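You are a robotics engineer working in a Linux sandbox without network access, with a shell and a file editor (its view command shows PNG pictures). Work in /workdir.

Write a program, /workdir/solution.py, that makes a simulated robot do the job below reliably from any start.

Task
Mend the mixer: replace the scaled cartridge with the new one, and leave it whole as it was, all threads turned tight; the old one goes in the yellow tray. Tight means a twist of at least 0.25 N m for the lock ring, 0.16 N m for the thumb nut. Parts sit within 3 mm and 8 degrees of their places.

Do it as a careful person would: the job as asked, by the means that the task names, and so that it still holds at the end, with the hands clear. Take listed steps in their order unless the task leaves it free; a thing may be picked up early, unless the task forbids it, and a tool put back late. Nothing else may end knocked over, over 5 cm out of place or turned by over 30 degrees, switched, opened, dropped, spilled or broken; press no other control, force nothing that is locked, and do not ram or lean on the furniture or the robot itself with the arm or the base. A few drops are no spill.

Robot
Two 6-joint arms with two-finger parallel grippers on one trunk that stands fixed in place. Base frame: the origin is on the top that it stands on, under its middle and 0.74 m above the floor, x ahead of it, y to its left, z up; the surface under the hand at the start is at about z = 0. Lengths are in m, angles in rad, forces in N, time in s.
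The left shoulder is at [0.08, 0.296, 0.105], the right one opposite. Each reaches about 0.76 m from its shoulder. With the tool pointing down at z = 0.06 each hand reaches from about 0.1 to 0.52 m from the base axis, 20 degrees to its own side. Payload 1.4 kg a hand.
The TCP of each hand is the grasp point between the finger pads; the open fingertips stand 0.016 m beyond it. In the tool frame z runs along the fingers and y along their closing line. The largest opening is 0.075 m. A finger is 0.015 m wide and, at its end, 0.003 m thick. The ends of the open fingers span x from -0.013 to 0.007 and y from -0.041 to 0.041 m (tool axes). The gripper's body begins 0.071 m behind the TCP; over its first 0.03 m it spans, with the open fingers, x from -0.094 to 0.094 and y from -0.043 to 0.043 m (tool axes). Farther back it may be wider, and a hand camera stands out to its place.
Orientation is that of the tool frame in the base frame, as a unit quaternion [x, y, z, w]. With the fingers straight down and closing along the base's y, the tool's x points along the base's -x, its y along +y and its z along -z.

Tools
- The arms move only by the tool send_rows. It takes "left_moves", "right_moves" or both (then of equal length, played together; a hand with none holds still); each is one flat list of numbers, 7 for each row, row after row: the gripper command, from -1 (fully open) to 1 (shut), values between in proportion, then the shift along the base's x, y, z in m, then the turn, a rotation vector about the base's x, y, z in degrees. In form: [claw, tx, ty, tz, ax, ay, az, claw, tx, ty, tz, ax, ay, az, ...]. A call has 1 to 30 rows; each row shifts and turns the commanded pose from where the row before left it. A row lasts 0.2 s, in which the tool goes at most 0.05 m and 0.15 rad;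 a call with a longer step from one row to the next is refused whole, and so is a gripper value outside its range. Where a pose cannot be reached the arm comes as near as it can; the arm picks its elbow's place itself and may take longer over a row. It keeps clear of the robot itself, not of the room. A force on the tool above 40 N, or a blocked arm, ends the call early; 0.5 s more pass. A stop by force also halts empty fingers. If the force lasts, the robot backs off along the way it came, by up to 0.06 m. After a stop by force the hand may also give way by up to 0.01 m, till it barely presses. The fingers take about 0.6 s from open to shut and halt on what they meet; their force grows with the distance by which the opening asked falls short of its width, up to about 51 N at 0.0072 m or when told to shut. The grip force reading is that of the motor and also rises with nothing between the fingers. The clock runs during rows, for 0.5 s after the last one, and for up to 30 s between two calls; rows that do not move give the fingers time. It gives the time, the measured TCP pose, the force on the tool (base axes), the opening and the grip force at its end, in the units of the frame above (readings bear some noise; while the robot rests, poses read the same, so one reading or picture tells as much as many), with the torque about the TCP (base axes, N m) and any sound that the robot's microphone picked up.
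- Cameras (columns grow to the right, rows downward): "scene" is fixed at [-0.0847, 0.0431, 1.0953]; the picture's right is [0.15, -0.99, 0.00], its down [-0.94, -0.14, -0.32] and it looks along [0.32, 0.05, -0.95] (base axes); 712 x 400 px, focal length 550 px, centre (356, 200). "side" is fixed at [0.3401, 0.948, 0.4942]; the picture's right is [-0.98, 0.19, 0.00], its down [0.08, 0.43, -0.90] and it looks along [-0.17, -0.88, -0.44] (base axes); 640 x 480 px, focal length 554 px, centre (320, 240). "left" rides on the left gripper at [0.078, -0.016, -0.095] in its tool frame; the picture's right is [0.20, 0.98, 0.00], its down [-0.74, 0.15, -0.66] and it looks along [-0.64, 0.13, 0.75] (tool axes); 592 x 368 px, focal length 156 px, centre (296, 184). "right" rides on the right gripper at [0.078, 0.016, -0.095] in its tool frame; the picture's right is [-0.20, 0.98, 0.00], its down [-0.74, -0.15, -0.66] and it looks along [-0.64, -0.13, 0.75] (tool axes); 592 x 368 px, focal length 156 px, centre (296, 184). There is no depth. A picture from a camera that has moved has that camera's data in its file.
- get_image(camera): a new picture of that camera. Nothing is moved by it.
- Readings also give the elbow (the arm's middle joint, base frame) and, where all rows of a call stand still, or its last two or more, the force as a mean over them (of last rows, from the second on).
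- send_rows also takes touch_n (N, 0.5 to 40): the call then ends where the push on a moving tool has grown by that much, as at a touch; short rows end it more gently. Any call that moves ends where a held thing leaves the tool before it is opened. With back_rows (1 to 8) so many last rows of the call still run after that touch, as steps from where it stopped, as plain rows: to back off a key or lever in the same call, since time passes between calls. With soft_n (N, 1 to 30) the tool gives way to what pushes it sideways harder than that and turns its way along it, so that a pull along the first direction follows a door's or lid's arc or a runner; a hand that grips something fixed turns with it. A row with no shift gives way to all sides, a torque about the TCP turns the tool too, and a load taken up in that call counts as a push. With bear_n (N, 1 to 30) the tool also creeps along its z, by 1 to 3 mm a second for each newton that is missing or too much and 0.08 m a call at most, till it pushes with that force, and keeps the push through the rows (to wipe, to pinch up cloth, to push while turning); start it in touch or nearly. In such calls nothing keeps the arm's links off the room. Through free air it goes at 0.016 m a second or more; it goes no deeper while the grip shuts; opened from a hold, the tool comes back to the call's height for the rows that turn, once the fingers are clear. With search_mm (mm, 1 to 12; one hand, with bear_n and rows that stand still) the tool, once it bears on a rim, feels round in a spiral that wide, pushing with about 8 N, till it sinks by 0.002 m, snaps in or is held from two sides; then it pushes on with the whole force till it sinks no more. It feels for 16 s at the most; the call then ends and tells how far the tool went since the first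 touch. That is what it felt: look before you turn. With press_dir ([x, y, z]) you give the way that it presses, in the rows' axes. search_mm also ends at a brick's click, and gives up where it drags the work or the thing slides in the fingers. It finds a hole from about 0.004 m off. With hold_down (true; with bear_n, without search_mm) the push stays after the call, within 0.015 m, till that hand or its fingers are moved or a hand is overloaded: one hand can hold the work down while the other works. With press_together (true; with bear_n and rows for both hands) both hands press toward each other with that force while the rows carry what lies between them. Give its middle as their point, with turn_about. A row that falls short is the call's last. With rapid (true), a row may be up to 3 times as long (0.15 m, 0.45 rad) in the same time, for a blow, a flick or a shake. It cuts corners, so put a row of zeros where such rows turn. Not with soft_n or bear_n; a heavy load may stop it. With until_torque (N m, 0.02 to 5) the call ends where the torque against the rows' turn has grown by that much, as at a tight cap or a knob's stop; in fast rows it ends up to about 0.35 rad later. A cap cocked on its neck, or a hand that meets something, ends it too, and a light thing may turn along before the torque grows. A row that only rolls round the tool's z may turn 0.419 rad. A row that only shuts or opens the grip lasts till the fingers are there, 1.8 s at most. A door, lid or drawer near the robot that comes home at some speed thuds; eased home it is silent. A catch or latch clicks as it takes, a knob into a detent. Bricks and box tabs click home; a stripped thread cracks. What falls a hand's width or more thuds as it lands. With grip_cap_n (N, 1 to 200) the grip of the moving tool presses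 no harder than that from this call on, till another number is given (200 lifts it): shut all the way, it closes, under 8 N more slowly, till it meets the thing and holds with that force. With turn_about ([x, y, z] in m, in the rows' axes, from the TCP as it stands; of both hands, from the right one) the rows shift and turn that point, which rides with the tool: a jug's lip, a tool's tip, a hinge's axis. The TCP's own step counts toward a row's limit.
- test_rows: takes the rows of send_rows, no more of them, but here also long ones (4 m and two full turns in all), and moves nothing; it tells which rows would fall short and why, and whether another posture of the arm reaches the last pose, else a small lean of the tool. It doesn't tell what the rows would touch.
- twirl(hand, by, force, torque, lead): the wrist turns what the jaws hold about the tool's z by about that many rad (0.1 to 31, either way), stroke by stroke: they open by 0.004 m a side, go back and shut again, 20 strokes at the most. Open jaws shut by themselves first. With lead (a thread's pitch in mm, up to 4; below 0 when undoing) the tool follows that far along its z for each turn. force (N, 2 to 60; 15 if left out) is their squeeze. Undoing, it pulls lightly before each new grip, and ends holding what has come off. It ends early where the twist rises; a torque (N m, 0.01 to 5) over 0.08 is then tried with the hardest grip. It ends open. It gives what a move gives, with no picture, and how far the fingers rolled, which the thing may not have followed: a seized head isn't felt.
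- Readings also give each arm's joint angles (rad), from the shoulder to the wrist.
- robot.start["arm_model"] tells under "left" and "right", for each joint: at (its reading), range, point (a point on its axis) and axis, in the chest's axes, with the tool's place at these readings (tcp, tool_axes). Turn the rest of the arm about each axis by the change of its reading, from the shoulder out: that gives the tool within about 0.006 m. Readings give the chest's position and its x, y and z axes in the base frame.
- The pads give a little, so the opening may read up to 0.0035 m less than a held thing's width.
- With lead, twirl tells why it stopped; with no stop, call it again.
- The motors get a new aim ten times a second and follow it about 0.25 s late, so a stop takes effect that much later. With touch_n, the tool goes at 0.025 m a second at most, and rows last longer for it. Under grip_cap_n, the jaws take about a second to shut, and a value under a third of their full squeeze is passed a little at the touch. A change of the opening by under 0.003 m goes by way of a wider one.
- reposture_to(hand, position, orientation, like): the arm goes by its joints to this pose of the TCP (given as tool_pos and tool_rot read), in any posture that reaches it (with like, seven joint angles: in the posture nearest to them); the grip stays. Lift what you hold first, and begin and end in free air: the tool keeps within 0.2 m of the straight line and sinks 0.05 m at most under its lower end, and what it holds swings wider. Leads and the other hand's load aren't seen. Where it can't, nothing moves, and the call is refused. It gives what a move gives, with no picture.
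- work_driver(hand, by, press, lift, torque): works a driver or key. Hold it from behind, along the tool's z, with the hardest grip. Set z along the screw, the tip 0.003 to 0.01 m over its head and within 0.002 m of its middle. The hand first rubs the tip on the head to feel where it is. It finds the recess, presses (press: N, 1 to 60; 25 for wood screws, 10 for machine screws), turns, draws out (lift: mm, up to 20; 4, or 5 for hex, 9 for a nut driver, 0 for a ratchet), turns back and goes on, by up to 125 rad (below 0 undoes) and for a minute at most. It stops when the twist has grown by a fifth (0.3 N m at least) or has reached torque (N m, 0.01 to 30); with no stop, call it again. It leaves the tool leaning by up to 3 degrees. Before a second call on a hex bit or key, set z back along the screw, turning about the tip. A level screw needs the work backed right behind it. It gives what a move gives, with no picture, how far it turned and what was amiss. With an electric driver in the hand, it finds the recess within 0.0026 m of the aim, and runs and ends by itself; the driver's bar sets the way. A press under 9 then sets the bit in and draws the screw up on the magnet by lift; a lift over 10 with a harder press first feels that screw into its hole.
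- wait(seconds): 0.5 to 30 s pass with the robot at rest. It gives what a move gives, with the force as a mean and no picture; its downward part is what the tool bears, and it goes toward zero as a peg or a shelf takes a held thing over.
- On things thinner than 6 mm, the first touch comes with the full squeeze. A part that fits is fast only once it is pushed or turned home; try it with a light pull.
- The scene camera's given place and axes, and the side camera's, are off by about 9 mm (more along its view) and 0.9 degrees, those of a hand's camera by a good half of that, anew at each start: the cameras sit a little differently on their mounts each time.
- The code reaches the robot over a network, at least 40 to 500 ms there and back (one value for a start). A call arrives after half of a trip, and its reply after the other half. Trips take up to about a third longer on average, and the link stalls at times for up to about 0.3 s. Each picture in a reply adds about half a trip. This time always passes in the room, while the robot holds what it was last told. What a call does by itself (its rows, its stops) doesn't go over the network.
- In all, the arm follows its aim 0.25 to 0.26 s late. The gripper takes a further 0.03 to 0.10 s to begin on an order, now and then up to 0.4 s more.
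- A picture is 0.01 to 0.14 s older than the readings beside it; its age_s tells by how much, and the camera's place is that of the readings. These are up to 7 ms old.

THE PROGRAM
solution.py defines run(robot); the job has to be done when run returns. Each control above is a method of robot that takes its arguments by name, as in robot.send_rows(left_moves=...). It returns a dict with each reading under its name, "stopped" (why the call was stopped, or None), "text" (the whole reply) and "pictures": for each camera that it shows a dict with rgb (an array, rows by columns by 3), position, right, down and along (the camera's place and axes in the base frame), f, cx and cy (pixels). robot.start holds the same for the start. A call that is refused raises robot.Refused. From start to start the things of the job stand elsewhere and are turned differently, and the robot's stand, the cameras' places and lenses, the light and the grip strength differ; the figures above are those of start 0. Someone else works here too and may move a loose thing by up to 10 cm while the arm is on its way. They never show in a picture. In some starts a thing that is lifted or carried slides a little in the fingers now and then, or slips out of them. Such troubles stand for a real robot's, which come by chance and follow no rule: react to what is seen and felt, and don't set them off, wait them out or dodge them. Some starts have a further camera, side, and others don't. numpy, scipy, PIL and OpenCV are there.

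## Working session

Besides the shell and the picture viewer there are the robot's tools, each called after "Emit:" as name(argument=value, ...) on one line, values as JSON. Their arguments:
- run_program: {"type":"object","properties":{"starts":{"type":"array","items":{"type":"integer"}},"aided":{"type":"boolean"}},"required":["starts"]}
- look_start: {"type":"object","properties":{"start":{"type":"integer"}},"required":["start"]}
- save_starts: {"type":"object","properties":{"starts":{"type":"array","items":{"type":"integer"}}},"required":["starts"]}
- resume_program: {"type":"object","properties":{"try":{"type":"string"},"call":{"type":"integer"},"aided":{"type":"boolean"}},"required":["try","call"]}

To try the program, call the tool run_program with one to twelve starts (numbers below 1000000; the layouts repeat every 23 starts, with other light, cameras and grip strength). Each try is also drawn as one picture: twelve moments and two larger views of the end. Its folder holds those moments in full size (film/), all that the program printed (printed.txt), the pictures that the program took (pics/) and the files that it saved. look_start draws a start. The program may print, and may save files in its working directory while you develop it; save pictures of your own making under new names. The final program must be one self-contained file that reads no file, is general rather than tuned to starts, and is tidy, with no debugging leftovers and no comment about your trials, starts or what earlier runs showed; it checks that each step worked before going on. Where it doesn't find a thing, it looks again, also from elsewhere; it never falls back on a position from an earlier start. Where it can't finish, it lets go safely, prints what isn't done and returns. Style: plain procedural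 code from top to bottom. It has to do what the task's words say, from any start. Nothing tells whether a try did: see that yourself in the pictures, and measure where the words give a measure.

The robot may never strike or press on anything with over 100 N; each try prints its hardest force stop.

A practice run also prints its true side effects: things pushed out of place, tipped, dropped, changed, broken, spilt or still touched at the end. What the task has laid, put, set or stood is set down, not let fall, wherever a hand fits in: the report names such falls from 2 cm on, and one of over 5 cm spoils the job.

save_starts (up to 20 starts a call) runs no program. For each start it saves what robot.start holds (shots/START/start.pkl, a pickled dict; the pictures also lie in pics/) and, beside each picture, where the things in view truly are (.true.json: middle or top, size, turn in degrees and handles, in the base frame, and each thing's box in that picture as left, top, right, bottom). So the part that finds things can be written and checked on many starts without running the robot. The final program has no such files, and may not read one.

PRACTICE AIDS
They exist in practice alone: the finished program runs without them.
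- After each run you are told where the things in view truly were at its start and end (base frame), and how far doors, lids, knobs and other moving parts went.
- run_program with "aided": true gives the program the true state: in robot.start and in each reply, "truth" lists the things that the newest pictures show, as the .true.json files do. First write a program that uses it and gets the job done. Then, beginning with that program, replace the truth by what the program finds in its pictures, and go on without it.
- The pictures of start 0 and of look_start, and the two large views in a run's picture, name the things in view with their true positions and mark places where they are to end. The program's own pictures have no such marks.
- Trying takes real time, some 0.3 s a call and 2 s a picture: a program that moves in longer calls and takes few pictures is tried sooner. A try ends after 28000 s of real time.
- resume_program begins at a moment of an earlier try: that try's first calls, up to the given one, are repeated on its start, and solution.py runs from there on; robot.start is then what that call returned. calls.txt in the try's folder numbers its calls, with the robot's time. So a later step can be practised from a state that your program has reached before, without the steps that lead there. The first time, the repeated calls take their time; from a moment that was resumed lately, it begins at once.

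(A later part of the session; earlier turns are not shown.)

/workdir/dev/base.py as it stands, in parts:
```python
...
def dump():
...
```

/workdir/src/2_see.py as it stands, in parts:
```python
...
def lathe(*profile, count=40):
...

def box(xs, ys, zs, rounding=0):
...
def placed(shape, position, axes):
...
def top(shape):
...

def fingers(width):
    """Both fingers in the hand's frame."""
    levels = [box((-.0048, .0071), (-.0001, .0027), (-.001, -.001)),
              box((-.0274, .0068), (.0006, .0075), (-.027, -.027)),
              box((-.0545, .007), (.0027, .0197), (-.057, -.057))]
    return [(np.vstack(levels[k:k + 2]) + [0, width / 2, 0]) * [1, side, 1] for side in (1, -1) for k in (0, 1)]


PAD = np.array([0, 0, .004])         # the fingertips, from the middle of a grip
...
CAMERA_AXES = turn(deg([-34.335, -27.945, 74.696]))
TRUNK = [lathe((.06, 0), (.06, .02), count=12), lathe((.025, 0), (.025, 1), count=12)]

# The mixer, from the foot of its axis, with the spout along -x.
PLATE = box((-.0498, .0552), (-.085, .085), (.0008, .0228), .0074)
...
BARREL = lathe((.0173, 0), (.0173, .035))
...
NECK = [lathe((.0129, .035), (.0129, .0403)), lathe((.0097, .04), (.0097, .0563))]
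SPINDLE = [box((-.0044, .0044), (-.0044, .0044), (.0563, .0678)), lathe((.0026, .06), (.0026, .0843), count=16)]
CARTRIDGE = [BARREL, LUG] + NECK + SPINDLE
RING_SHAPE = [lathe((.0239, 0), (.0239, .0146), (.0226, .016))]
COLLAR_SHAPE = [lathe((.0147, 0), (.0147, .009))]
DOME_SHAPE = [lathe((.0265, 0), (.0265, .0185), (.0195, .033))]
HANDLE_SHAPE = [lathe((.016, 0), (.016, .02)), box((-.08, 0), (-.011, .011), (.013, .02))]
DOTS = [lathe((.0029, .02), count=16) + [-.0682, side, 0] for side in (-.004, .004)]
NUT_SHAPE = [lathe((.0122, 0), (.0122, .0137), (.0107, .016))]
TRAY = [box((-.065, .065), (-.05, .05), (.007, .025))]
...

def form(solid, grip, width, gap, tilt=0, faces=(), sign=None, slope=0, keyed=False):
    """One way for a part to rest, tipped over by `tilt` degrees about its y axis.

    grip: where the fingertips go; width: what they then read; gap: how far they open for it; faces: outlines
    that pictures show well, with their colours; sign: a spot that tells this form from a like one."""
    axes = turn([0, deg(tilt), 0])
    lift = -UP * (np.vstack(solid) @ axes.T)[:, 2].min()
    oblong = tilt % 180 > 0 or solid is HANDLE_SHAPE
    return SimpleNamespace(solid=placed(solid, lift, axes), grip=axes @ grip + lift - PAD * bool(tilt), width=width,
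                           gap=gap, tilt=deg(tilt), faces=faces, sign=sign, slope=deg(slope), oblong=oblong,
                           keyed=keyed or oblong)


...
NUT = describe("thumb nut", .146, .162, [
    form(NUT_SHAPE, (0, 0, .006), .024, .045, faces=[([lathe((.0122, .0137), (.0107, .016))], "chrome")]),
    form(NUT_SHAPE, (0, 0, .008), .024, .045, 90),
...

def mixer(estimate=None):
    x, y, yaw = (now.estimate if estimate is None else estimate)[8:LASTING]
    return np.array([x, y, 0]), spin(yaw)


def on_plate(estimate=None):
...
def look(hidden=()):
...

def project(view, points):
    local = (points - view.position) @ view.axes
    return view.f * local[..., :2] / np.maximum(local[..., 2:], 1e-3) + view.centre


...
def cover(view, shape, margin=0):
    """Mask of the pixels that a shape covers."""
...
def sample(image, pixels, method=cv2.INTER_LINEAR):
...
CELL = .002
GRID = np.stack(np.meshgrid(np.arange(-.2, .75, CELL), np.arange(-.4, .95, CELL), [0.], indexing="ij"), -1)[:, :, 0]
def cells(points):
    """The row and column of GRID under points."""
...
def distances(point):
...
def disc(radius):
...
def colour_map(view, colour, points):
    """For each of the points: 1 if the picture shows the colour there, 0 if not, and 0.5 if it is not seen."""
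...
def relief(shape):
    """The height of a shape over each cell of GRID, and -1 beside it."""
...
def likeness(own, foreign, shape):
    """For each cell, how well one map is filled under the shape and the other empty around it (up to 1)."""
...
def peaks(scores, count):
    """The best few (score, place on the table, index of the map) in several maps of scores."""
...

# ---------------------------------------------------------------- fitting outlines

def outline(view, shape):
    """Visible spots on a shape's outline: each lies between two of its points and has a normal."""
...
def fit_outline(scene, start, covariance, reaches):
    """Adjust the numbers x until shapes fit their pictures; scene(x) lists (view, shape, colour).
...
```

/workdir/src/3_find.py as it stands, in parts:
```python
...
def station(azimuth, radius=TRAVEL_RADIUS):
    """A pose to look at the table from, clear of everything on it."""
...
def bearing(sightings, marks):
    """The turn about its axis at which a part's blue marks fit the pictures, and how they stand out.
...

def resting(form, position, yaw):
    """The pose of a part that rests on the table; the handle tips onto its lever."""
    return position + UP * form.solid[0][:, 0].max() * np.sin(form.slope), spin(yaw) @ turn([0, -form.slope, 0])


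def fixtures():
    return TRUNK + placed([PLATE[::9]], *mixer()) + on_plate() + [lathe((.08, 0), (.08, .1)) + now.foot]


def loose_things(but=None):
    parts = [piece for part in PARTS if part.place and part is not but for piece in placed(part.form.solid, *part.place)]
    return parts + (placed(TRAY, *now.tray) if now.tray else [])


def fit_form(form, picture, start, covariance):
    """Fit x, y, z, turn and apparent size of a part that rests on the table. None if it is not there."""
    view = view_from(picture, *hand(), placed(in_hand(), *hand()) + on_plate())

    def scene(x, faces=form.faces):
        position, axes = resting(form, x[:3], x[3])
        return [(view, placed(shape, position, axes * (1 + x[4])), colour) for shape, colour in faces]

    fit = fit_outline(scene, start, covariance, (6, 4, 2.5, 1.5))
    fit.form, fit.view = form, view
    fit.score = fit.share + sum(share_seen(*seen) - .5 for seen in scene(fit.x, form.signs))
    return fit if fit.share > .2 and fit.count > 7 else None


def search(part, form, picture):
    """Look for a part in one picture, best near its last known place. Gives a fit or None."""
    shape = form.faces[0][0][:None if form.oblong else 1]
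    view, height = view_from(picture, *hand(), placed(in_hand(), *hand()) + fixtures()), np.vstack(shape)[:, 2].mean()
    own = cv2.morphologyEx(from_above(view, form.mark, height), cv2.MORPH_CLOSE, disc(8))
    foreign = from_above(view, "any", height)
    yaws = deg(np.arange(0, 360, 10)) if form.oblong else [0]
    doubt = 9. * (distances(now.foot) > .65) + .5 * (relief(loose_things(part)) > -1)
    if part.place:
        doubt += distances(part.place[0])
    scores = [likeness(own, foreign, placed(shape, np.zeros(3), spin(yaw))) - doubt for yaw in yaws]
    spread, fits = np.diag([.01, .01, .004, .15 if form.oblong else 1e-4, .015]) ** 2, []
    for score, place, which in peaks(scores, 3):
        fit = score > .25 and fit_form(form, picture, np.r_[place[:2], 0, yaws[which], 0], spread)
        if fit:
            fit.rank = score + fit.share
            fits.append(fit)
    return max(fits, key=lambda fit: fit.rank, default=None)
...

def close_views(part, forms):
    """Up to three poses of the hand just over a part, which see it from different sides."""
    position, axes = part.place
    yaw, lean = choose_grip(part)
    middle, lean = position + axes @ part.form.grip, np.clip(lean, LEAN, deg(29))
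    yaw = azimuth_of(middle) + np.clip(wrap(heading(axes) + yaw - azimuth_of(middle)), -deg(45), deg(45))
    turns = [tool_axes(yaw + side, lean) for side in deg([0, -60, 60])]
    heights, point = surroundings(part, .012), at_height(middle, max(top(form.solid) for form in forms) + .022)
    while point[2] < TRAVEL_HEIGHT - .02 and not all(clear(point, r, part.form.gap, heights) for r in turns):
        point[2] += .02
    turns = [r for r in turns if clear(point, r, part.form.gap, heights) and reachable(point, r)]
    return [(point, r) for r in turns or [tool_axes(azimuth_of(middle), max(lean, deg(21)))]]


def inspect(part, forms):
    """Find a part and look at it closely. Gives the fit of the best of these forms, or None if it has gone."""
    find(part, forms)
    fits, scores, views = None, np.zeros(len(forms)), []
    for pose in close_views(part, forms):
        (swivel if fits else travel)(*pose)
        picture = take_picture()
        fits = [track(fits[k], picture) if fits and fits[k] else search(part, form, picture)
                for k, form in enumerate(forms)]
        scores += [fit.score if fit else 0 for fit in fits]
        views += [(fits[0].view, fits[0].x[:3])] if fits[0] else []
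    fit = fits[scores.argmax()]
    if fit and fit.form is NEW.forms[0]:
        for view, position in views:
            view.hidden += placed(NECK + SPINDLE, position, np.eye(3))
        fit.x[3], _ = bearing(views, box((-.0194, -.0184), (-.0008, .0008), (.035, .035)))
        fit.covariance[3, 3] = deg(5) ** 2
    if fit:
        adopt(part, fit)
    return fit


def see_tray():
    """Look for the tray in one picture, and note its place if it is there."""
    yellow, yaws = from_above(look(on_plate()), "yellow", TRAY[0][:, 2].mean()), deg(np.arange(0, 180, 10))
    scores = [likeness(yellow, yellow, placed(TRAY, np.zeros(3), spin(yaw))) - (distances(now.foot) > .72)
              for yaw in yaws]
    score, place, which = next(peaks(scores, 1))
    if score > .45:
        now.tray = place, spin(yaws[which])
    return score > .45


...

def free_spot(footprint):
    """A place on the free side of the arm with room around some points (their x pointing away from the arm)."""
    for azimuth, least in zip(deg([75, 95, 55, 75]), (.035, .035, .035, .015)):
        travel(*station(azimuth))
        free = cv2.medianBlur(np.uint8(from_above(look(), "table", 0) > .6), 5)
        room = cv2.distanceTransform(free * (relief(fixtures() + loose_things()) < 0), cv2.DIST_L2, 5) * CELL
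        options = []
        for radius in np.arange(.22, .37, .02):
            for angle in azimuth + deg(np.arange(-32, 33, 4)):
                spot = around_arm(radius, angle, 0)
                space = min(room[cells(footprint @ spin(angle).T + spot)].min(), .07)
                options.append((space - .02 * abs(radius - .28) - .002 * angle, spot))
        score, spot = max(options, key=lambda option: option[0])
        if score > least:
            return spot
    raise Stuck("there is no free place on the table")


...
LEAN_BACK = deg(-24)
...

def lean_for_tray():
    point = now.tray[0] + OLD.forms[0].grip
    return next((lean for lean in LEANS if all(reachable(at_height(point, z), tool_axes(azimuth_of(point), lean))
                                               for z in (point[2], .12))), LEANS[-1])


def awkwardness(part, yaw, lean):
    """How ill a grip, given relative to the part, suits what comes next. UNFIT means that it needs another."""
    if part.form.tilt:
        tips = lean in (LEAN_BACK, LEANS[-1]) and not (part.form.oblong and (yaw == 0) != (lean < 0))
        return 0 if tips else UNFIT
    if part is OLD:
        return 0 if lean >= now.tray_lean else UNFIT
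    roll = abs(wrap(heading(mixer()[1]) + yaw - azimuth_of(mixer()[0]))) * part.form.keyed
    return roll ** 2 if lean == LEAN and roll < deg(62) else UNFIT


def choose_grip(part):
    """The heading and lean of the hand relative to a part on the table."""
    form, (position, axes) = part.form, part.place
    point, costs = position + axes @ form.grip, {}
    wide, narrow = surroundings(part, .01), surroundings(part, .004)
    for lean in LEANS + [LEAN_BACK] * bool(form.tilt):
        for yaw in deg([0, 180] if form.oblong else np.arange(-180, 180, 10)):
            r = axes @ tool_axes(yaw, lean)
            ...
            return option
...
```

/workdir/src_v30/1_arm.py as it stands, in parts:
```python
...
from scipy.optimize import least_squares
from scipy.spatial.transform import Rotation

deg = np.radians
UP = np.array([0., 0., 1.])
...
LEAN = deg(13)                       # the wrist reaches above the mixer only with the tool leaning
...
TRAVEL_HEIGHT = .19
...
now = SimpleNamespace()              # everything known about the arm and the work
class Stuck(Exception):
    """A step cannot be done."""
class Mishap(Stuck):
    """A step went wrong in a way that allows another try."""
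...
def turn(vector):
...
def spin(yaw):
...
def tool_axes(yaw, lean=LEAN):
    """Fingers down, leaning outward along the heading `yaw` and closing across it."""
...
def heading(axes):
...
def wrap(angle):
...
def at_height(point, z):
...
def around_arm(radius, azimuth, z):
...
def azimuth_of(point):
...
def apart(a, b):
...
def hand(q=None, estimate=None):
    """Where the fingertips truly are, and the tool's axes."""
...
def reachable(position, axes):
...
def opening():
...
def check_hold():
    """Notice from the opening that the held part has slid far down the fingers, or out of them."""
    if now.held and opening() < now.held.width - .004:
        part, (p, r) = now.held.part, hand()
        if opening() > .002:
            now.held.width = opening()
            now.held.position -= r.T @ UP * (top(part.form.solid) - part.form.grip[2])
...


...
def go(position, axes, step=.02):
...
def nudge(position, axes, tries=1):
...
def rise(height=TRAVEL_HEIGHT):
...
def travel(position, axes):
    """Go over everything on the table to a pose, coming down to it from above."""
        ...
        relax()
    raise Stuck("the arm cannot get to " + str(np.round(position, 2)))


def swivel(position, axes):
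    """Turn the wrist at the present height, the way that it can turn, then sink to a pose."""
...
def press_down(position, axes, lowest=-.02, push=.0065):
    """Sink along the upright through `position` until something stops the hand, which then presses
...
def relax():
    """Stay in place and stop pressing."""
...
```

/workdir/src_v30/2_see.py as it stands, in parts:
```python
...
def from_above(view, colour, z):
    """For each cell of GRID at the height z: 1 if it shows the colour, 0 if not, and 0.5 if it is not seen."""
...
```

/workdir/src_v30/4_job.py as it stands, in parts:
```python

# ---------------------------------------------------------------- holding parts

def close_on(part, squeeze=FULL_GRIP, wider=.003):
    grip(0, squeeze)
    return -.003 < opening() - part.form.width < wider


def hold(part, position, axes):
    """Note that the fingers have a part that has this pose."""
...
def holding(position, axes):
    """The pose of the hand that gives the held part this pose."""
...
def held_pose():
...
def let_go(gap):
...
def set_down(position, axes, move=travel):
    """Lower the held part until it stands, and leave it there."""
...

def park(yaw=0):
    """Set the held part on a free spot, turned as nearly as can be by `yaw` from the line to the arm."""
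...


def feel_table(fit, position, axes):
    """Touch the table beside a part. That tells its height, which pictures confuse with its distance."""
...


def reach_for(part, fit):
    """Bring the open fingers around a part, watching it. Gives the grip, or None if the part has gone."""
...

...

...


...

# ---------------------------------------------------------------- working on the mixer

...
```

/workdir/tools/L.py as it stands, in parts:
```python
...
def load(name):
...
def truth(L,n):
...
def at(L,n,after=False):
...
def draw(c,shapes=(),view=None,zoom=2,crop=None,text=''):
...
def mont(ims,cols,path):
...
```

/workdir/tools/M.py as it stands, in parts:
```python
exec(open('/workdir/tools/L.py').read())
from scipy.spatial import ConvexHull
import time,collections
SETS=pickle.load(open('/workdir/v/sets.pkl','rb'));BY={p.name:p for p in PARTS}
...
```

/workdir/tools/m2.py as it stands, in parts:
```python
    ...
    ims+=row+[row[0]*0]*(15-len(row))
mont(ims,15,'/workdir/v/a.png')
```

```bash
cd /workdir && python3 - <<'EOF'
s=open('src/2_see.py').read()
a=s.index('def form(solid');b=s.index('def mixer(estimate')
s=s[:a]+'''def form(solid, grip, width, gap, tilt=0, hole=(), faces=(), sign=None, slope=0, keyed=False):
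    """One way for a part to rest, tipped over by `tilt` degrees about its y axis.

    grip: where the fingertips go; width: what they then read; gap: how far they open for it;
    faces: outlines that pictures show well, with their colours; sign: a spot that tells this form
    from a like one, with the mix of the channels in which it stands out."""
    axes = turn([0, deg(tilt), 0])
    lift = -UP * (np.vstack(solid) @ axes.T)[:, 2].min()
    oblong = tilt % 180 > 0 or solid is HANDLE_SHAPE
    return SimpleNamespace(solid=placed(solid, lift, axes), hole=placed(hole, lift, axes), faces=faces, sign=sign,
                           grip=axes @ grip + lift - PAD * bool(tilt), width=width, gap=gap, tilt=deg(tilt),
                           slope=deg(slope), oblong=oblong, keyed=keyed or oblong)


def describe(name, seat, entry, colour, forms, mark=None, thread=None):
    """seat: the part's height in the mixer; entry: the height at which it must be well centred;
    colour: what all of it passes for; mark: the colour to look out for."""
    return SimpleNamespace(name=name, seat=seat, entry=entry, colour=colour, forms=forms, mark=mark or colour,
                           thread=thread)


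OLD, NEW = (describe(name, .070, .110, "any", [
    form(CARTRIDGE, (0, 0, .046), .0187, .04, faces=[(CARTRIDGE, "any"), (SPINDLE, "yellow")], keyed=True),
    form([BARREL] + NECK + SPINDLE, (0, 0, .022), .035, .06, 90)], mark)
    for name, mark in (("old cartridge", "tan"), ("new cartridge", "blue")))
RING = describe("lock ring", .093, .119, "yellow", [
    form(RING_SHAPE, (0, 0, .006), .047, .07, 0, RING_HOLE, [(RING_SHAPE, "yellow")]),
    *(form(RING_SHAPE, (0, 0, .008), .047, .07, tilt, RING_HOLE) for tilt in (90, 180))],
    thread=SimpleNamespace(angle=deg(1080), length=.005, swing=deg(80), clutch=22, snug=.14, tight=.42))
COLLAR = describe("limit collar", .112, .131, "red", [
    form(COLLAR_SHAPE, (0, 0, .003), .0285, .05, 0, COLLAR_HOLE, [(COLLAR_SHAPE, "reddish")]),
    form(COLLAR_SHAPE, (0, 0, .0045), .0285, .05, 90, COLLAR_HOLE)])
DOME = describe("cover dome", .092, .116, "chrome", [
    form(DOME_SHAPE, (0, 0, .006), .0525, .075, 0, DOME_HOLE, [([lathe((.0193, .033))], "chrome")]),
    *(form(DOME_SHAPE, (0, 0, .013), .0525, .075, tilt, DOME_HOLE) for tilt in (90, 116, 180))])
HANDLE = describe("handle", .126, .162, "chrome", [
    form(HANDLE_SHAPE, (-.028, 0, .009), .0215, .045, slope=11, sign=(DOTS[0].mean(0), [0, -1.3, 1]),
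         faces=[([lathe((.0162, .0197)), box((-.0787, 0), (-.0104, .0104), (.017, .019))], "chrome"),
                (DOTS[:1], "blue"), (DOTS[1:], "red")]),
    form(HANDLE_SHAPE, (-.032, 0, .015), .0215, .045, 180)])
NUT = describe("thumb nut", .146, .162, "chrome", [
    form(NUT_SHAPE, (0, 0, .006), .024, .045, faces=[([NUT_SHAPE[0][40:]], "chrome")]),
    form(NUT_SHAPE, (0, 0, .008), .024, .045, 90),
    form(NUT_SHAPE, (0, 0, .008), .024, .045, 180, sign=(UP * .016, [-.5, 0, 0]))],
    thread=SimpleNamespace(angle=deg(1400), length=.004, swing=deg(55), clutch=28, snug=.1, tight=.3))
PARTS = [OLD, NEW, RING, COLLAR, DOME, HANDLE, NUT]


'''.replace('NUT_SHAPE[0][40:]','lathe((.0122, .0137), (.0107, .016))')+s[b:]
s=s.replace('RING_SHAPE = [lathe((.0239, 0), (.0239, .0146), (.0226, .016))]','RING_SHAPE, RING_HOLE = [lathe((.0239, 0), (.0239, .0146), (.0226, .016))], [lathe((.0125, .015))]')
s=s.replace('COLLAR_SHAPE = [lathe((.0147, 0), (.0147, .009))]','COLLAR_SHAPE, COLLAR_HOLE = [lathe((.0147, 0), (.0147, .009))], [lathe((.007, .0045))]')
s=s.replace('DOME_SHAPE = [lathe((.0265, 0), (.0265, .0185), (.0195, .033))]','DOME_SHAPE, DOME_HOLE = [lathe((.0265, 0), (.0265, .0185), (.0195, .033))], [lathe((.0105, .033))]')
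s=s.replace('''# ---------------------------------------------------------------- fitting outlines
''','''# ---------------------------------------------------------------- comparing forms with pictures
# Both are drawn with 1 mm cells on the level plane through the part's middle.

FINE = .001


def resting(form, position, yaw):
    """The pose of a part that rests on the table; the handle tips onto its lever."""
    return position + UP * form.solid[0][:, 0].max() * np.sin(form.slope), spin(yaw) @ turn([0, -form.slope, 0])


def shadow(shape, eye, half):
    """What a shape around the origin covers of the plane, seen from an eye."""
    mask = np.zeros((2 * half + 1,) * 2, np.float32)
    for piece in filter(len, shape):
        spots = (eye + (piece - eye) * eye[2] / (eye[2] - piece[:, 2:]))[:, 1::-1] / FINE + half
        cv2.fillConvexPoly(mask, cv2.convexHull(np.int32(spots * 8)), 1, shift=3)
    return mask


def bright_side(piece, eye, mouth):
    """Chrome looks like the table where it mirrors it. This is the rest of a piece, with its open end."""
    hull, sight = ConvexHull(piece), -eye / np.linalg.norm(eye)
    normals = hull.equations[:, :3]
    facing = normals @ sight
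    bright = (sight[2] - 2 * facing * normals[:, 2] > -.15) | (normals @ mouth > .99)
    return piece[np.unique(hull.simplices[bright & (facing < 0)])]


def portrait(part, form, eye, position, axes, half):
    """Where a part shows its colour, and the area around it in which nothing else should."""
    shape = shown = placed(form.solid, position, axes)
    if part.colour == "chrome":
        mouth = axes @ turn([0, form.tilt, 0]) @ -UP * bool(form.hole)
        shown = [bright_side(piece, eye, mouth) for piece in shape]
    return (shadow(shown, eye, half) * (1 - shadow(placed(form.hole, position, axes), eye, half)),
            cv2.dilate(shadow(shape, eye, half), disc(12)))


def sign_shown(form, view, position, axes):
    """How much the form's telling spot stands out from what lies around it."""
    spot, mix = form.sign
    rings = lathe(*[(radius, 0) for radius in (.001, .002, .003, .005, .007)], count=12) + spot
    values = (sample(view.rgb, project(view, rings @ axes.T + position)) @ mix).reshape(5, 12)
    return values[:5 if form.oblong else 3].max() - np.median(values[3:])


def compare(part, form, views, near, reach=40):
    """Find the place and turn near a point at which a form agrees best with some pictures (score: up to 1)."""
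    lift, tipped = resting(form, np.zeros(3), 0)
    points = np.vstack(placed(form.solid, lift, tipped))
    middle = (points.min(0) + points.max(0)) / 2
    half = int(1.3 * np.linalg.norm(points - middle, axis=1).max() / FINE) + 12
    centre, steps = at_height(near, middle[2]), np.arange(-half - reach, half + reach + 1) * FINE
    patch = centre + np.stack(np.meshgrid(steps, steps, [0.], indexing="ij"), -1)[:, :, 0]
    maps = [cv2.morphologyEx(colour_map(view, part.colour, patch), cv2.MORPH_CLOSE, disc(3)) for view in views]
    options = []
    for yaw in deg(np.arange(0, 360, 10)) if form.oblong else [0]:
        scores, places = [], []
        for view, seen in zip(views, maps):
            shown, around = portrait(part, form, view.position - centre, spin(yaw) @ (lift - middle),
                                     spin(yaw) @ tipped, half)
            overlap = 2 * cv2.matchTemplate(seen, shown, cv2.TM_CCORR)
            _, score, _, (j, i) = cv2.minMaxLoc(overlap / (shown.sum() + cv2.matchTemplate(seen ** 2, around, cv2.TM_CCORR)))
            places.append(centre + FINE * np.array([i - reach, j - reach, 0]) - spin(yaw) @ middle)
            scores.append(score)
        options.append((np.mean(scores), yaw, places))
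    score, yaw, places = max(options, key=lambda option: option[0])
    if form.sign:
        contrast = np.mean([sign_shown(form, view, *resting(form, place, yaw)) for view, place in zip(views, places)])
        score += np.clip(.3 * (contrast - .35), -.05, .05)
    return SimpleNamespace(form=form, score=score, x=np.r_[np.mean(places, 0), yaw, 0],
                           covariance=np.diag([.01, .01, .004, .15 if form.oblong else 1e-4, .015]) ** 2)


def recognise(part, forms, views, near):
    return max((compare(part, form, views, near) for form in forms), key=lambda fit: fit.score)


# ---------------------------------------------------------------- fitting outlines
''')
open('src/2_see.py','w').write(s)

s=open('src/1_arm.py').read()
s=s.replace('from scipy.spatial.transform','from scipy.spatial import ConvexHull\nfrom scipy.spatial.transform')
open('src/1_arm.py','w').write(s)

f=open('src/3_find.py').read()
a=f.index('def resting(');b=f.index('def see_tray')
f=f[:a]+'''def fixtures():
    return TRUNK + placed(ARM_BASE, now.foot, np.eye(3)) + placed([PLATE[::9]], *mixer()) + on_plate()


def loose_things(but=None):
    parts = [piece for part in PARTS if part.place and part is not but for piece in placed(part.form.solid, *part.place)]
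    return parts + (placed(TRAY, *now.tray) if now.tray else [])


def search(part, forms, view):
    """Look for a part in one picture, best near its last known place. Gives the best fit, or None."""
    body = part.forms[0].solid[:1]
    points = GRID + UP * .8 * top(body)
    own = cv2.morphologyEx(colour_map(view, part.mark, points), cv2.MORPH_CLOSE, disc(8))
    foreign = colour_map(view, "any", points)
    unknown = (foreign > .6) | (sample(view.rgb[..., 1] + 1, project(view, points)) == 0)
    bulky = cv2.dilate(cv2.erode(np.uint8(unknown), disc(18)), disc(30))
    doubt = bulky + (distances(now.foot) > .65) + (distances(part.place[0]) / 2 if part.place else 0)
    fits = [recognise(part, forms, [view], place)
            for score, place, _ in peaks([likeness(own, foreign, body) - doubt], 3) if score > .1]
    return max(fits, key=lambda fit: fit.score, default=None)


def track(fit, view):
    """Improve x, y, z, turn and apparent size of an upright part from its outline. None if that is not there."""
    def scene(x):
        position, axes = resting(fit.form, x[:3], x[3])
        return [(view, placed(shape, position, axes * (1 + x[4])), colour) for shape, colour in fit.form.faces]

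    if not fit.form.faces:
        return fit
    drift = np.diag([.001, .001, .0004, .005 * fit.form.oblong, .003]) ** 2
    better = fit_outline(scene, fit.x, fit.covariance + drift, (6, 4, 2.5, 1.5))
    better.form = fit.form
    return better if better.share > .2 and better.count > 7 else None


def adopt(part, fit):
    part.form, part.place = fit.form, resting(fit.form, fit.x[:3], fit.x[3])


def find(part, forms):
    """Look for a part from where it should be in view, then from all around."""
    first = azimuth_of(part.place[0]) if part.place else deg(-55)
    around = sorted(deg([-55, -20, 20, 60, 100]), key=lambda azimuth: abs(azimuth - first))
    for azimuth, radius in zip([first, first + .4, first - .4] + around, [.25, .2, .26, .2, .26, .2, .26, .2]):
        travel(*station(azimuth, radius))
        fit = search(part, forms, look(fixtures() + loose_things(part)))
        if fit and fit.score > .6:
            return adopt(part, fit)
    raise Mishap(f"the {part.name} is not to be seen")


'''+f[f.index('def close_views'):]
open('src/3_find.py','w').write(f)
s=open('src/2_see.py').read()
s=s.replace('''TRUNK = [lathe((.06, 0), (.06, .02), count=12), lathe((.025, 0), (.025, 1), count=12)]
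''','''TRUNK = [lathe((.06, 0), (.06, .02), count=12), lathe((.025, 0), (.025, 1), count=12)]
ARM_BASE = [box((-.05, .05), (-.114, .114), (0, .02)), lathe((.06, 0), (.06, .15), count=12)]
''')
open('src/2_see.py','w').write(s)
EOF
cat > tools/s1.py <<'EOF'
"""station search: true and false scores. usage: s1.py k n (shard)"""
exec(open('/workdir/tools/L.py').read())
import time
NM={"old cartridge": "scaled cartridge", "handle": "mixer handle"}
runs=sorted(os.path.basename(os.path.dirname(p)) for a in sys.argv[3:] for p in glob.glob(f'/workdir/runs/{a}*/log.pkl'))[int(sys.argv[1])::int(sys.argv[2])]
out=[]
for run in runs:
    L=load(run);m=np.round([t for t in L['start']['truth'] if t['name']=='cover dome'][0]['centre'],2)*[1,1,0]
    P=[c for c in L['log'] if 'picture' in c and c['stack'][-2:] and ('find' in c['stack'] or 'free_spot' in c['stack'] or 'find_tray' in c['stack'])]
    for k,c in enumerate(P):
        at(L,c['n']);T=truth(L,c['n']);fresh={t['name'] for t in c.get('truth',[])}
        for i,part in enumerate(PARTS):
            t=T.get(NM.get(part.name,part.name))
            if t is None:continue
            tc=np.array(t['centre']);ontable=tc[2]<.046 and not(now.held and now.held.part is part)
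            if not ontable and (k+i)%3:continue
            if ontable and 'find' not in c['stack'] and (k+i)%2:continue
            keep=part.place;part.place=None
            view=look(fixtures()+loose_things(part));t0=time.time()
            f=search(part,part.forms if t['tilt']>20 or (k%4==0) else part.forms[:1],view);part.place=keep
            te=(tc-m)@mixer()[1].T+mixer()[0]
            d=apart(np.vstack(placed(f.form.solid,*resting(f.form,f.x[:3],f.x[3]))).mean(0),te) if f else 9
            px=project(view,te[None])[0];inpic=ontable and 15<px[0]<577 and 15<px[1]<353 and not cover(view,view.hidden,4)[int(px[1]),int(px[0])]
            out.append(dict(run=run,n=c['n'],part=part.name,ontable=ontable,inpic=bool(inpic),dist=np.linalg.norm(te-view.position),tilt=t['tilt'],score=f.score if f else 0,d=d,x=f and f.x,ftilt=f and f.form.tilt,time=time.time()-t0,placed=keep is not None))
pickle.dump(out,open(f'/tmp/s1_{sys.argv[1]}.pkl','wb'))
EOF
cat > tools/s2.py <<'EOF'
import pickle,numpy as np,glob
O=[o for f in glob.glob('/tmp/s1_*.pkl') for o in pickle.load(open(f,'rb'))]
print(len(O),'time',np.mean([o['time'] for o in O]))
k=lambda o:'%s/%s:%d %.2f'%(o['run'][:3],o['run'][9:],o['n'],o['score'])
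for p in sorted({o['part'] for o in O}):
    R=[o for o in O if o['part']==p];V=[o for o in R if o['inpic'] and o['dist']<.5];good=[o for o in V if o['d']<.035]
    F=sorted([o for o in R if .035<=o['d']<9],key=lambda o:-o['score'])
    print(p,'visible',len(V),'found',len(good),'scores',np.round(np.percentile([o['score'] for o in good] or [0],[0,5,20,50]),2))
    print('   missed',[k(o)+' %.2f'%o['dist'] for o in V if o['d']>=.035][:6])
    print('   false',len(F),[k(o)+str(np.round(o['x'][:2],2)) for o in F[:6]])
EOF
(OMP_NUM_THREADS=1 python3 tools/s1.py 0 2 030_start1 029_start6 029_start14 028_start2 > /tmp/a.txt 2>&1 & OMP_NUM_THREADS=1 python3 tools/s1.py 1 2 030_start1 029_start6 029_start14 028_start2 > /tmp/b.txt 2>&1; wait); cat /tmp/a.txt /tmp/b.txt; python3 tools/s2.py
```

```text
Still running in the background as job /tmp/bash_jobs.1000/31f91a757744 (pid 8839).
```

```bash
cd /workdir && python3 - <<'EOF'
f=open('src/3_find.py').read()
a=f.index('def close_views');b=f.index('def see_tray')
f=f[:a]+'''def close_views(part, forms):
    """Up to three poses of the hand just over a part, which see it from different sides."""
    position, axes = part.place
    yaw, lean = choose_grip(part)
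    middle, lean = position + axes @ part.form.grip, np.clip(lean, LEAN, deg(29))
    yaw = azimuth_of(middle) + np.clip(wrap(heading(axes) + yaw - azimuth_of(middle)), -deg(45), deg(45))
    turns = [tool_axes(yaw + side, lean) for side in deg([0, -60, 60])]
    heights, point = surroundings(part, .012), at_height(middle, max(top(form.solid) for form in forms) + .022)
    while point[2] < TRAVEL_HEIGHT - .02 and not all(clear(point, r, opening(), heights) for r in turns):
        point[2] += .02
    turns = [r for r in turns if clear(point, r, opening(), heights) and reachable(point, r)]
    return [(point, r) for r in turns or [tool_axes(azimuth_of(middle), max(lean, deg(21)))]]


def inspect(part, forms):
    """Find a part and look at it closely. Gives the fit of the best of these forms, or None if it has gone."""
    find(part, forms)
    views = []
    for pose in close_views(part, forms):
        (swivel if views else travel)(*pose)
        views.append(look(on_plate()))
    others = fixtures() + loose_things(part)
    fit = recognise(part, forms, [blinkered(view, others) for view in views], middle_of(placed(part.form.solid, *part.place)))
    if fit.score < .6:
        return None
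    for view in views:
        fit = track(fit, view) or fit
    if fit.form is NEW.forms[0]:
        sightings = [(blinkered(view, placed(NECK + SPINDLE, fit.x[:3], np.eye(3))), (track(fit, view) or fit).x[:3])
                     for view in views]
        fit.x[3], _ = bearing(sightings, box((-.0194, -.0184), (-.0008, .0008), (.035, .035)))
        fit.covariance[3, 3] = deg(5) ** 2
    adopt(part, fit)
    return fit


'''+f[b:]
f=f.replace('''from_above(look(on_plate()), "yellow", TRAY[0][:, 2].mean())''','''colour_map(look(on_plate()), "yellow", GRID + middle_of(TRAY))''')
a=f.index('def free_spot');b=f.index('def lean_for_tray')
f=f[:a]+'''def free_spot(footprint, radii):
    """A place on the free side of the arm with room around some points (their x pointing away from the arm)."""
    for azimuth, least in zip(deg([82, 96, 62, 82]), (.028, .028, .028, -1)):
        travel(*station(azimuth))
        free = cv2.medianBlur(np.uint8(colour_map(look(), "table", GRID) > .6), 5)
        room = cv2.distanceTransform(free * (relief(fixtures() + loose_things()) < 0), cv2.DIST_L2, 5) * CELL
        options = []
        for radius in radii:
            for angle in deg(np.arange(56, 104, 2)):
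                spot = around_arm(radius, angle, 0)
                space = np.minimum(room[cells(footprint @ spin(angle).T + spot)], .04)
                options.append(((4 * space.min() + space.mean()) / 5 - .05 * abs(radius - np.mean(radii))
                                - .01 * abs(angle - deg(82)), spot))
        score, spot = max(options, key=lambda option: option[0])
        if score > least:
            return spot


# ---------------------------------------------------------------- choosing a grip

LEANS = [LEAN, deg(21), deg(29), deg(37)]
UNFIT = 10


def surroundings(part, margin):
    """The height of all that the hand must keep clear of when it goes for a part, grown by a margin."""
    return cv2.dilate(relief(fixtures() + loose_things(part)), disc(round(margin / CELL))) + margin


def clear(position, axes, gap, heights):
    edges = [piece[:8] + (piece[8:] - piece[:8]) * t for piece in fingers(gap) for t in np.linspace(0, 1, 6)]
    body = np.mgrid[-.1:.1:11j, -.06:.06:7j, -.15:-.085:3j].reshape(3, -1).T
    points = np.vstack(edges + [body]) @ axes.T + position
    return np.all(points[:, 2] > heights[cells(points)])


'''+f[b:]
f=f.replace('''    if part.form.tilt:
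        tips = lean in (LEAN_BACK, LEANS[-1]) and not (part.form.oblong and (yaw == 0) != (lean < 0))
        return 0 if tips else UNFIT
''','''    if part.form.tilt:
        return 0
''')
f=f.replace('for lean in LEANS + [LEAN_BACK] * bool(form.tilt):','for lean in LEANS + [0, -LEAN]:')
open('src/3_find.py','w').write(f)

s=open('src/2_see.py').read()
s=s.replace('lathe((.06, 0), (.06, .15), count=12)]','lathe((.08, 0), (.08, .15), count=12)]')
s=s.replace('''def fingers(width):''','''def middle_of(shape):
    return (np.vstack(shape).min(0) + np.vstack(shape).max(0)) / 2


def fingers(width):''')
s=s.replace('''    points = np.vstack(placed(form.solid, lift, tipped))
    middle = (points.min(0) + points.max(0)) / 2
    half = int(1.3 * np.linalg.norm(points - middle, axis=1).max() / FINE) + 12
''','''    middle = middle_of(placed(form.solid, lift, tipped))
    half = int(1.3 * np.linalg.norm(np.vstack(form.solid) - middle, axis=1).max() / FINE) + 12
''')
s=s.replace('''def project(view, points):''','''def blinkered(view, shape):
    """The view without what a shape covers."""
    return SimpleNamespace(**{**vars(view), "hidden": view.hidden + shape})


def project(view, points):''')
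open('src/2_see.py','w').write(s)

j=open('src/4_job.py').read()
a=j.index('def park(');b=j.index('def feel_table')
j=j[:a]+'''def park(radii=STORE, yaw=0):
    """Set the held part on a free spot, turned as nearly as can be by `yaw` from the line to the arm."""
    form = now.held.part.form
    yaw = (np.clip(wrap(yaw + now.held.turn), -deg(100), deg(100)) if form.keyed else 0) - now.held.turn
    spot = free_spot(np.vstack(form.solid) @ spin(yaw).T, radii)
    set_down(*resting(form, spot, azimuth_of(spot) + yaw))


'''+j[b:]
j=j.replace('''# ---------------------------------------------------------------- holding parts
''','''# ---------------------------------------------------------------- holding parts

STORE = np.arange(.31, .44, .02)     # how far from the arm's foot parts are kept
BENCH = np.arange(.25, .295, .01)    # and where they are gripped anew

''')
a=j.index('def reach_for(');b=j.index('# ---------------------------------------------------------------- working on the mixer')
j=j[:a]+'''def take(part, fit):
    """Bring the open fingers around a part, watching it, and lift it. Gives the grip, or None."""
    form, (yaw, lean) = part.form, choose_grip(part)

    def pose(height=0):
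        position, axes = resting(form, fit.x[:3], fit.x[3])
        return position + axes @ form.grip + UP * height, axes @ tool_axes(yaw, lean)

    swivel(*pose(top(form.solid) + .015 - form.grip[2]))
    fit = track(fit, look(on_plate()))
    if fit:
        go(*pose(.003), .008)
        if top(form.solid) < .06:
            feel_table(fit, *pose())
        nudge(*pose(), 3)
        fit = track(fit, look(on_plate()))
    if fit:
        adopt(part, fit)
        if close_on(part):
            hold(part, *part.place)
            rise()
            return yaw, lean
    let_go(form.gap)
    return None


def fetch(part):
    """Take an upright part from the table, moving it to a better spot first if need be."""
    for _ in range(5):
        grip(part.form.gap)
        fit = inspect(part, part.forms[:1])
        chosen = fit and take(part, fit)
        if chosen and awkwardness(part, *chosen) < UNFIT:
            return
        if chosen:
            park(BENCH, -azimuth_of(mixer()[0]) * (part is NEW))
    raise Mishap(f"the {part.name} cannot be picked up")


# ---------------------------------------------------------------- standing up what has fallen over

ACROSS = deg(-72)                    # from the line to the arm: the heading at which the wrist can swing farthest
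SWING = deg([-38, 52])               # the leans between which the hand keeps off the table


def tumble(part):
    """Set the held part down and turn it upright, by a quarter turn with each new grip."""
    form = part.form
    spot = free_spot(np.outer(np.linspace(-.08, .13, 12), spin(ACROSS)[:, 0]), BENCH)
    yaw = azimuth_of(spot) + ACROSS
    first, last = (tool_axes(yaw, lean) for lean in (SWING if abs(now.held.turn) < 1 else SWING[::-1]))
    axes = spin(yaw - now.held.turn)
    p, r = holding(at_height(spot - axes @ form.grip, 0), axes)
    travel(p + UP * .014, r)
    press_down(p, r)
    now.held, part.place = None, held_pose()
    lift = UP * np.linalg.norm(np.vstack(form.solid) - form.grip, axis=1).max()
    for _ in range(round(form.tilt / deg(90))):
        relax()
        pivot = hand()[0] - hand()[1] @ PAD
        grip(form.width + .009)
        go(pivot + first @ PAD + UP * .005, first)
        nudge(pivot + first @ PAD, first, 2)
        if not close_on(part):
            break
        go(pivot + first @ PAD + lift, first, .01)
        go(pivot + last @ PAD + lift, last)
        press_down(pivot + last @ PAD, last)
    let_go(form.gap)


def stand_up(part):
    """Find a part that may have fallen over, and leave it upright."""
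    for _ in range(6):
        grip(max(form.gap for form in part.forms))
        fit = inspect(part, part.forms)
        if fit and not part.form.tilt:
            return
        if fit and take(part, fit):
            tumble(part)
    raise Stuck(f"the {part.name} cannot be stood up")


'''+j[b:]
open('src/4_job.py','w').write(j)

s=open('src/1_arm.py').read()
s=s.replace('''    """Notice from the opening that the held part has slid far down the fingers, or out of them."""''','''    """Notice from the opening that the held part has slipped out, or that a cartridge hangs by its spindle."""''')
s=s.replace('''        if opening() > .002:
            now.held.width''','''        if opening() > .002 and part.form in (OLD.forms[0], NEW.forms[0]):
            now.held.width''')
s=s.replace('raise Stuck("the arm cannot get to "','raise Mishap("the arm cannot get to "')
open('src/1_arm.py','w').write(s)
EOF
cat /tmp/a.txt /tmp/b.txt; ls -la /tmp/s1_*
```

```text
ls: cannot access '/tmp/s1_*': No such file or directory
```

```bash
cat /tmp/bash_jobs.1000/31f91a757744/stdout /tmp/bash_jobs.1000/31f91a757744/stderr
```

```text
1449 time 1.411412066636701
cover dome visible 159 found 158 scores [0.76 0.84 0.87 0.93]
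   missed ['029/6:961 0.88 0.40']
   false 70 ['029/6:1102 0.88[ 0.08 -0.19]', '029/6:967 0.88[ 0.09 -0.19]', '029/6:1021 0.88[ 0.08 -0.19]', '029/6:1129 0.88[ 0.09 -0.19]', '029/6:1075 0.88[ 0.08 -0.19]', '029/6:994 0.88[ 0.08 -0.19]']
handle visible 146 found 131 scores [0.8  0.93 0.98 0.99]
   missed ['029/6:403 0.99 0.37', '029/6:495 0.97 0.34', '029/6:571 0.95 0.32', '029/6:583 0.97 0.35', '029/6:650 0.92 0.32', '029/6:782 0.97 0.34']
   false 120 ['029/6:403 0.99[-0.02  0.65]', '029/6:875 0.98[-0.02  0.65]', '029/6:495 0.97[-0.02  0.65]', '029/6:583 0.97[-0.02  0.65]', '029/6:782 0.97[-0.02  0.65]', '029/6:822 0.97[-0.02  0.65]']
limit collar visible 78 found 78 scores [0.79 0.83 0.88 0.9 ]
   missed []
   false 113 ['029/6:440 0.74[0.17 0.5 ]', '029/6:234 0.74[0.17 0.5 ]', '029/6:386 0.74[0.17 0.5 ]', '029/6:344 0.73[0.17 0.5 ]', '029/6:495 0.73[0.17 0.5 ]', '029/6:285 0.73[0.17 0.5 ]']
lock ring visible 65 found 65 scores [0.72 0.77 0.8  0.84]
   missed []
   false 100 ['029/6:207 0.77[0.39 0.86]', '029/6:258 0.76[0.4  0.89]', '029/14:767 0.75[0.41 0.86]', '028/20:557 0.72[0.03 0.76]', '029/14:1124 0.72[0.4  0.88]', '029/6:403 0.71[-0.02  0.64]']
new cartridge visible 63 found 35 scores [0.87 0.89 0.95 0.96]
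   missed ['029/6:958 0.68 0.24', '029/6:961 0.65 0.27', '029/6:964 0.71 0.24', '029/6:967 0.71 0.26', '029/6:985 0.68 0.24', '029/6:988 0.66 0.27']
   false 166 ['030/10:300 0.74[0.36 0.46]', '030/18:429 0.73[-0.    0.66]', '030/16:440 0.73[0.   0.65]', '029/6:1030 0.73[-0.03  0.66]', '030/19:462 0.73[0.01 0.62]', '029/6:976 0.73[-0.03  0.66]']
old cartridge visible 51 found 19 scores [0.87 0.87 0.93 0.95]
   missed ['029/6:705 0.72 0.35', '029/6:715 0.71 0.36', '029/6:736 0.71 0.36', '029/6:758 0.71 0.37', '029/6:961 0.81 0.38', '029/6:970 0.72 0.38']
   false 130 ['028/20:299 0.88[ 0.2  -0.06]', '030/17:507 0.86[0.37 0.85]', '029/6:1075 0.85[-0.09 -0.42]', '029/6:1048 0.85[-0.09 -0.42]', '029/6:1129 0.85[-0.09 -0.42]', '029/6:967 0.85[-0.09 -0.42]']
thumb nut visible 184 found 184 scores [0.87 0.93 0.95 0.96]
   missed []
   false 73 ['029/14:455 0.83[0.24 0.02]', '030/10:263 0.77[0.16 0.01]', '030/16:280 0.77[0.22 0.04]', '030/10:343 0.77[0.16 0.01]', '029/14:402 0.76[0.21 0.11]', '029/14:434 0.76[0.21 0.11]']
```

```bash
cd /workdir && cat > tools/s3.py <<'EOF'
exec(open('/workdir/tools/L.py').read())
O=[o for f in glob.glob('/tmp/s1_*.pkl') for o in pickle.load(open(f,'rb'))]
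F=[];seen=set()
for o in sorted([o for o in O if .035<=o['d']<9],key=lambda o:-o['score']):
    k=(o['run'],o['part'],round(o['x'][0]/.06),round(o['x'][1]/.06))
    if k not in seen and o['score']>float(sys.argv[1]):seen.add(k);F.append(o)
print(len(F));F=F[:60];ims={};BY={p.name:p for p in PARTS}
for run in {o['run'] for o in F}:
    L=load(run)
    for i,o in enumerate(F):
        if o['run']!=run:continue
        at(L,o['n']);v=look();P=BY[o['part']];f=[f for f in P.forms if abs(f.tilt-o['ftilt'])<.01][0];sh=placed(f.solid,*resting(f,o['x'][:3],o['x'][3]));px=project(v,middle_of(sh)[None])[0]
        im=draw(L['by'][o['n']],[sh],v,2,(px[0]-45,px[1]-45,90,90),'%s %.2f'%(o['part'].split()[-1][:5],o['score']));cv2.putText(im,'%s/%s %s'%(run[:3],run[9:],np.round(o['x'][:2],2)),(2,170),0,.4,(255,255,255),1);ims[i]=im
mont([ims[i] for i in sorted(ims)],10,'/workdir/v/a.png')
EOF
python3 tools/s3.py .65
```

```text
288
```

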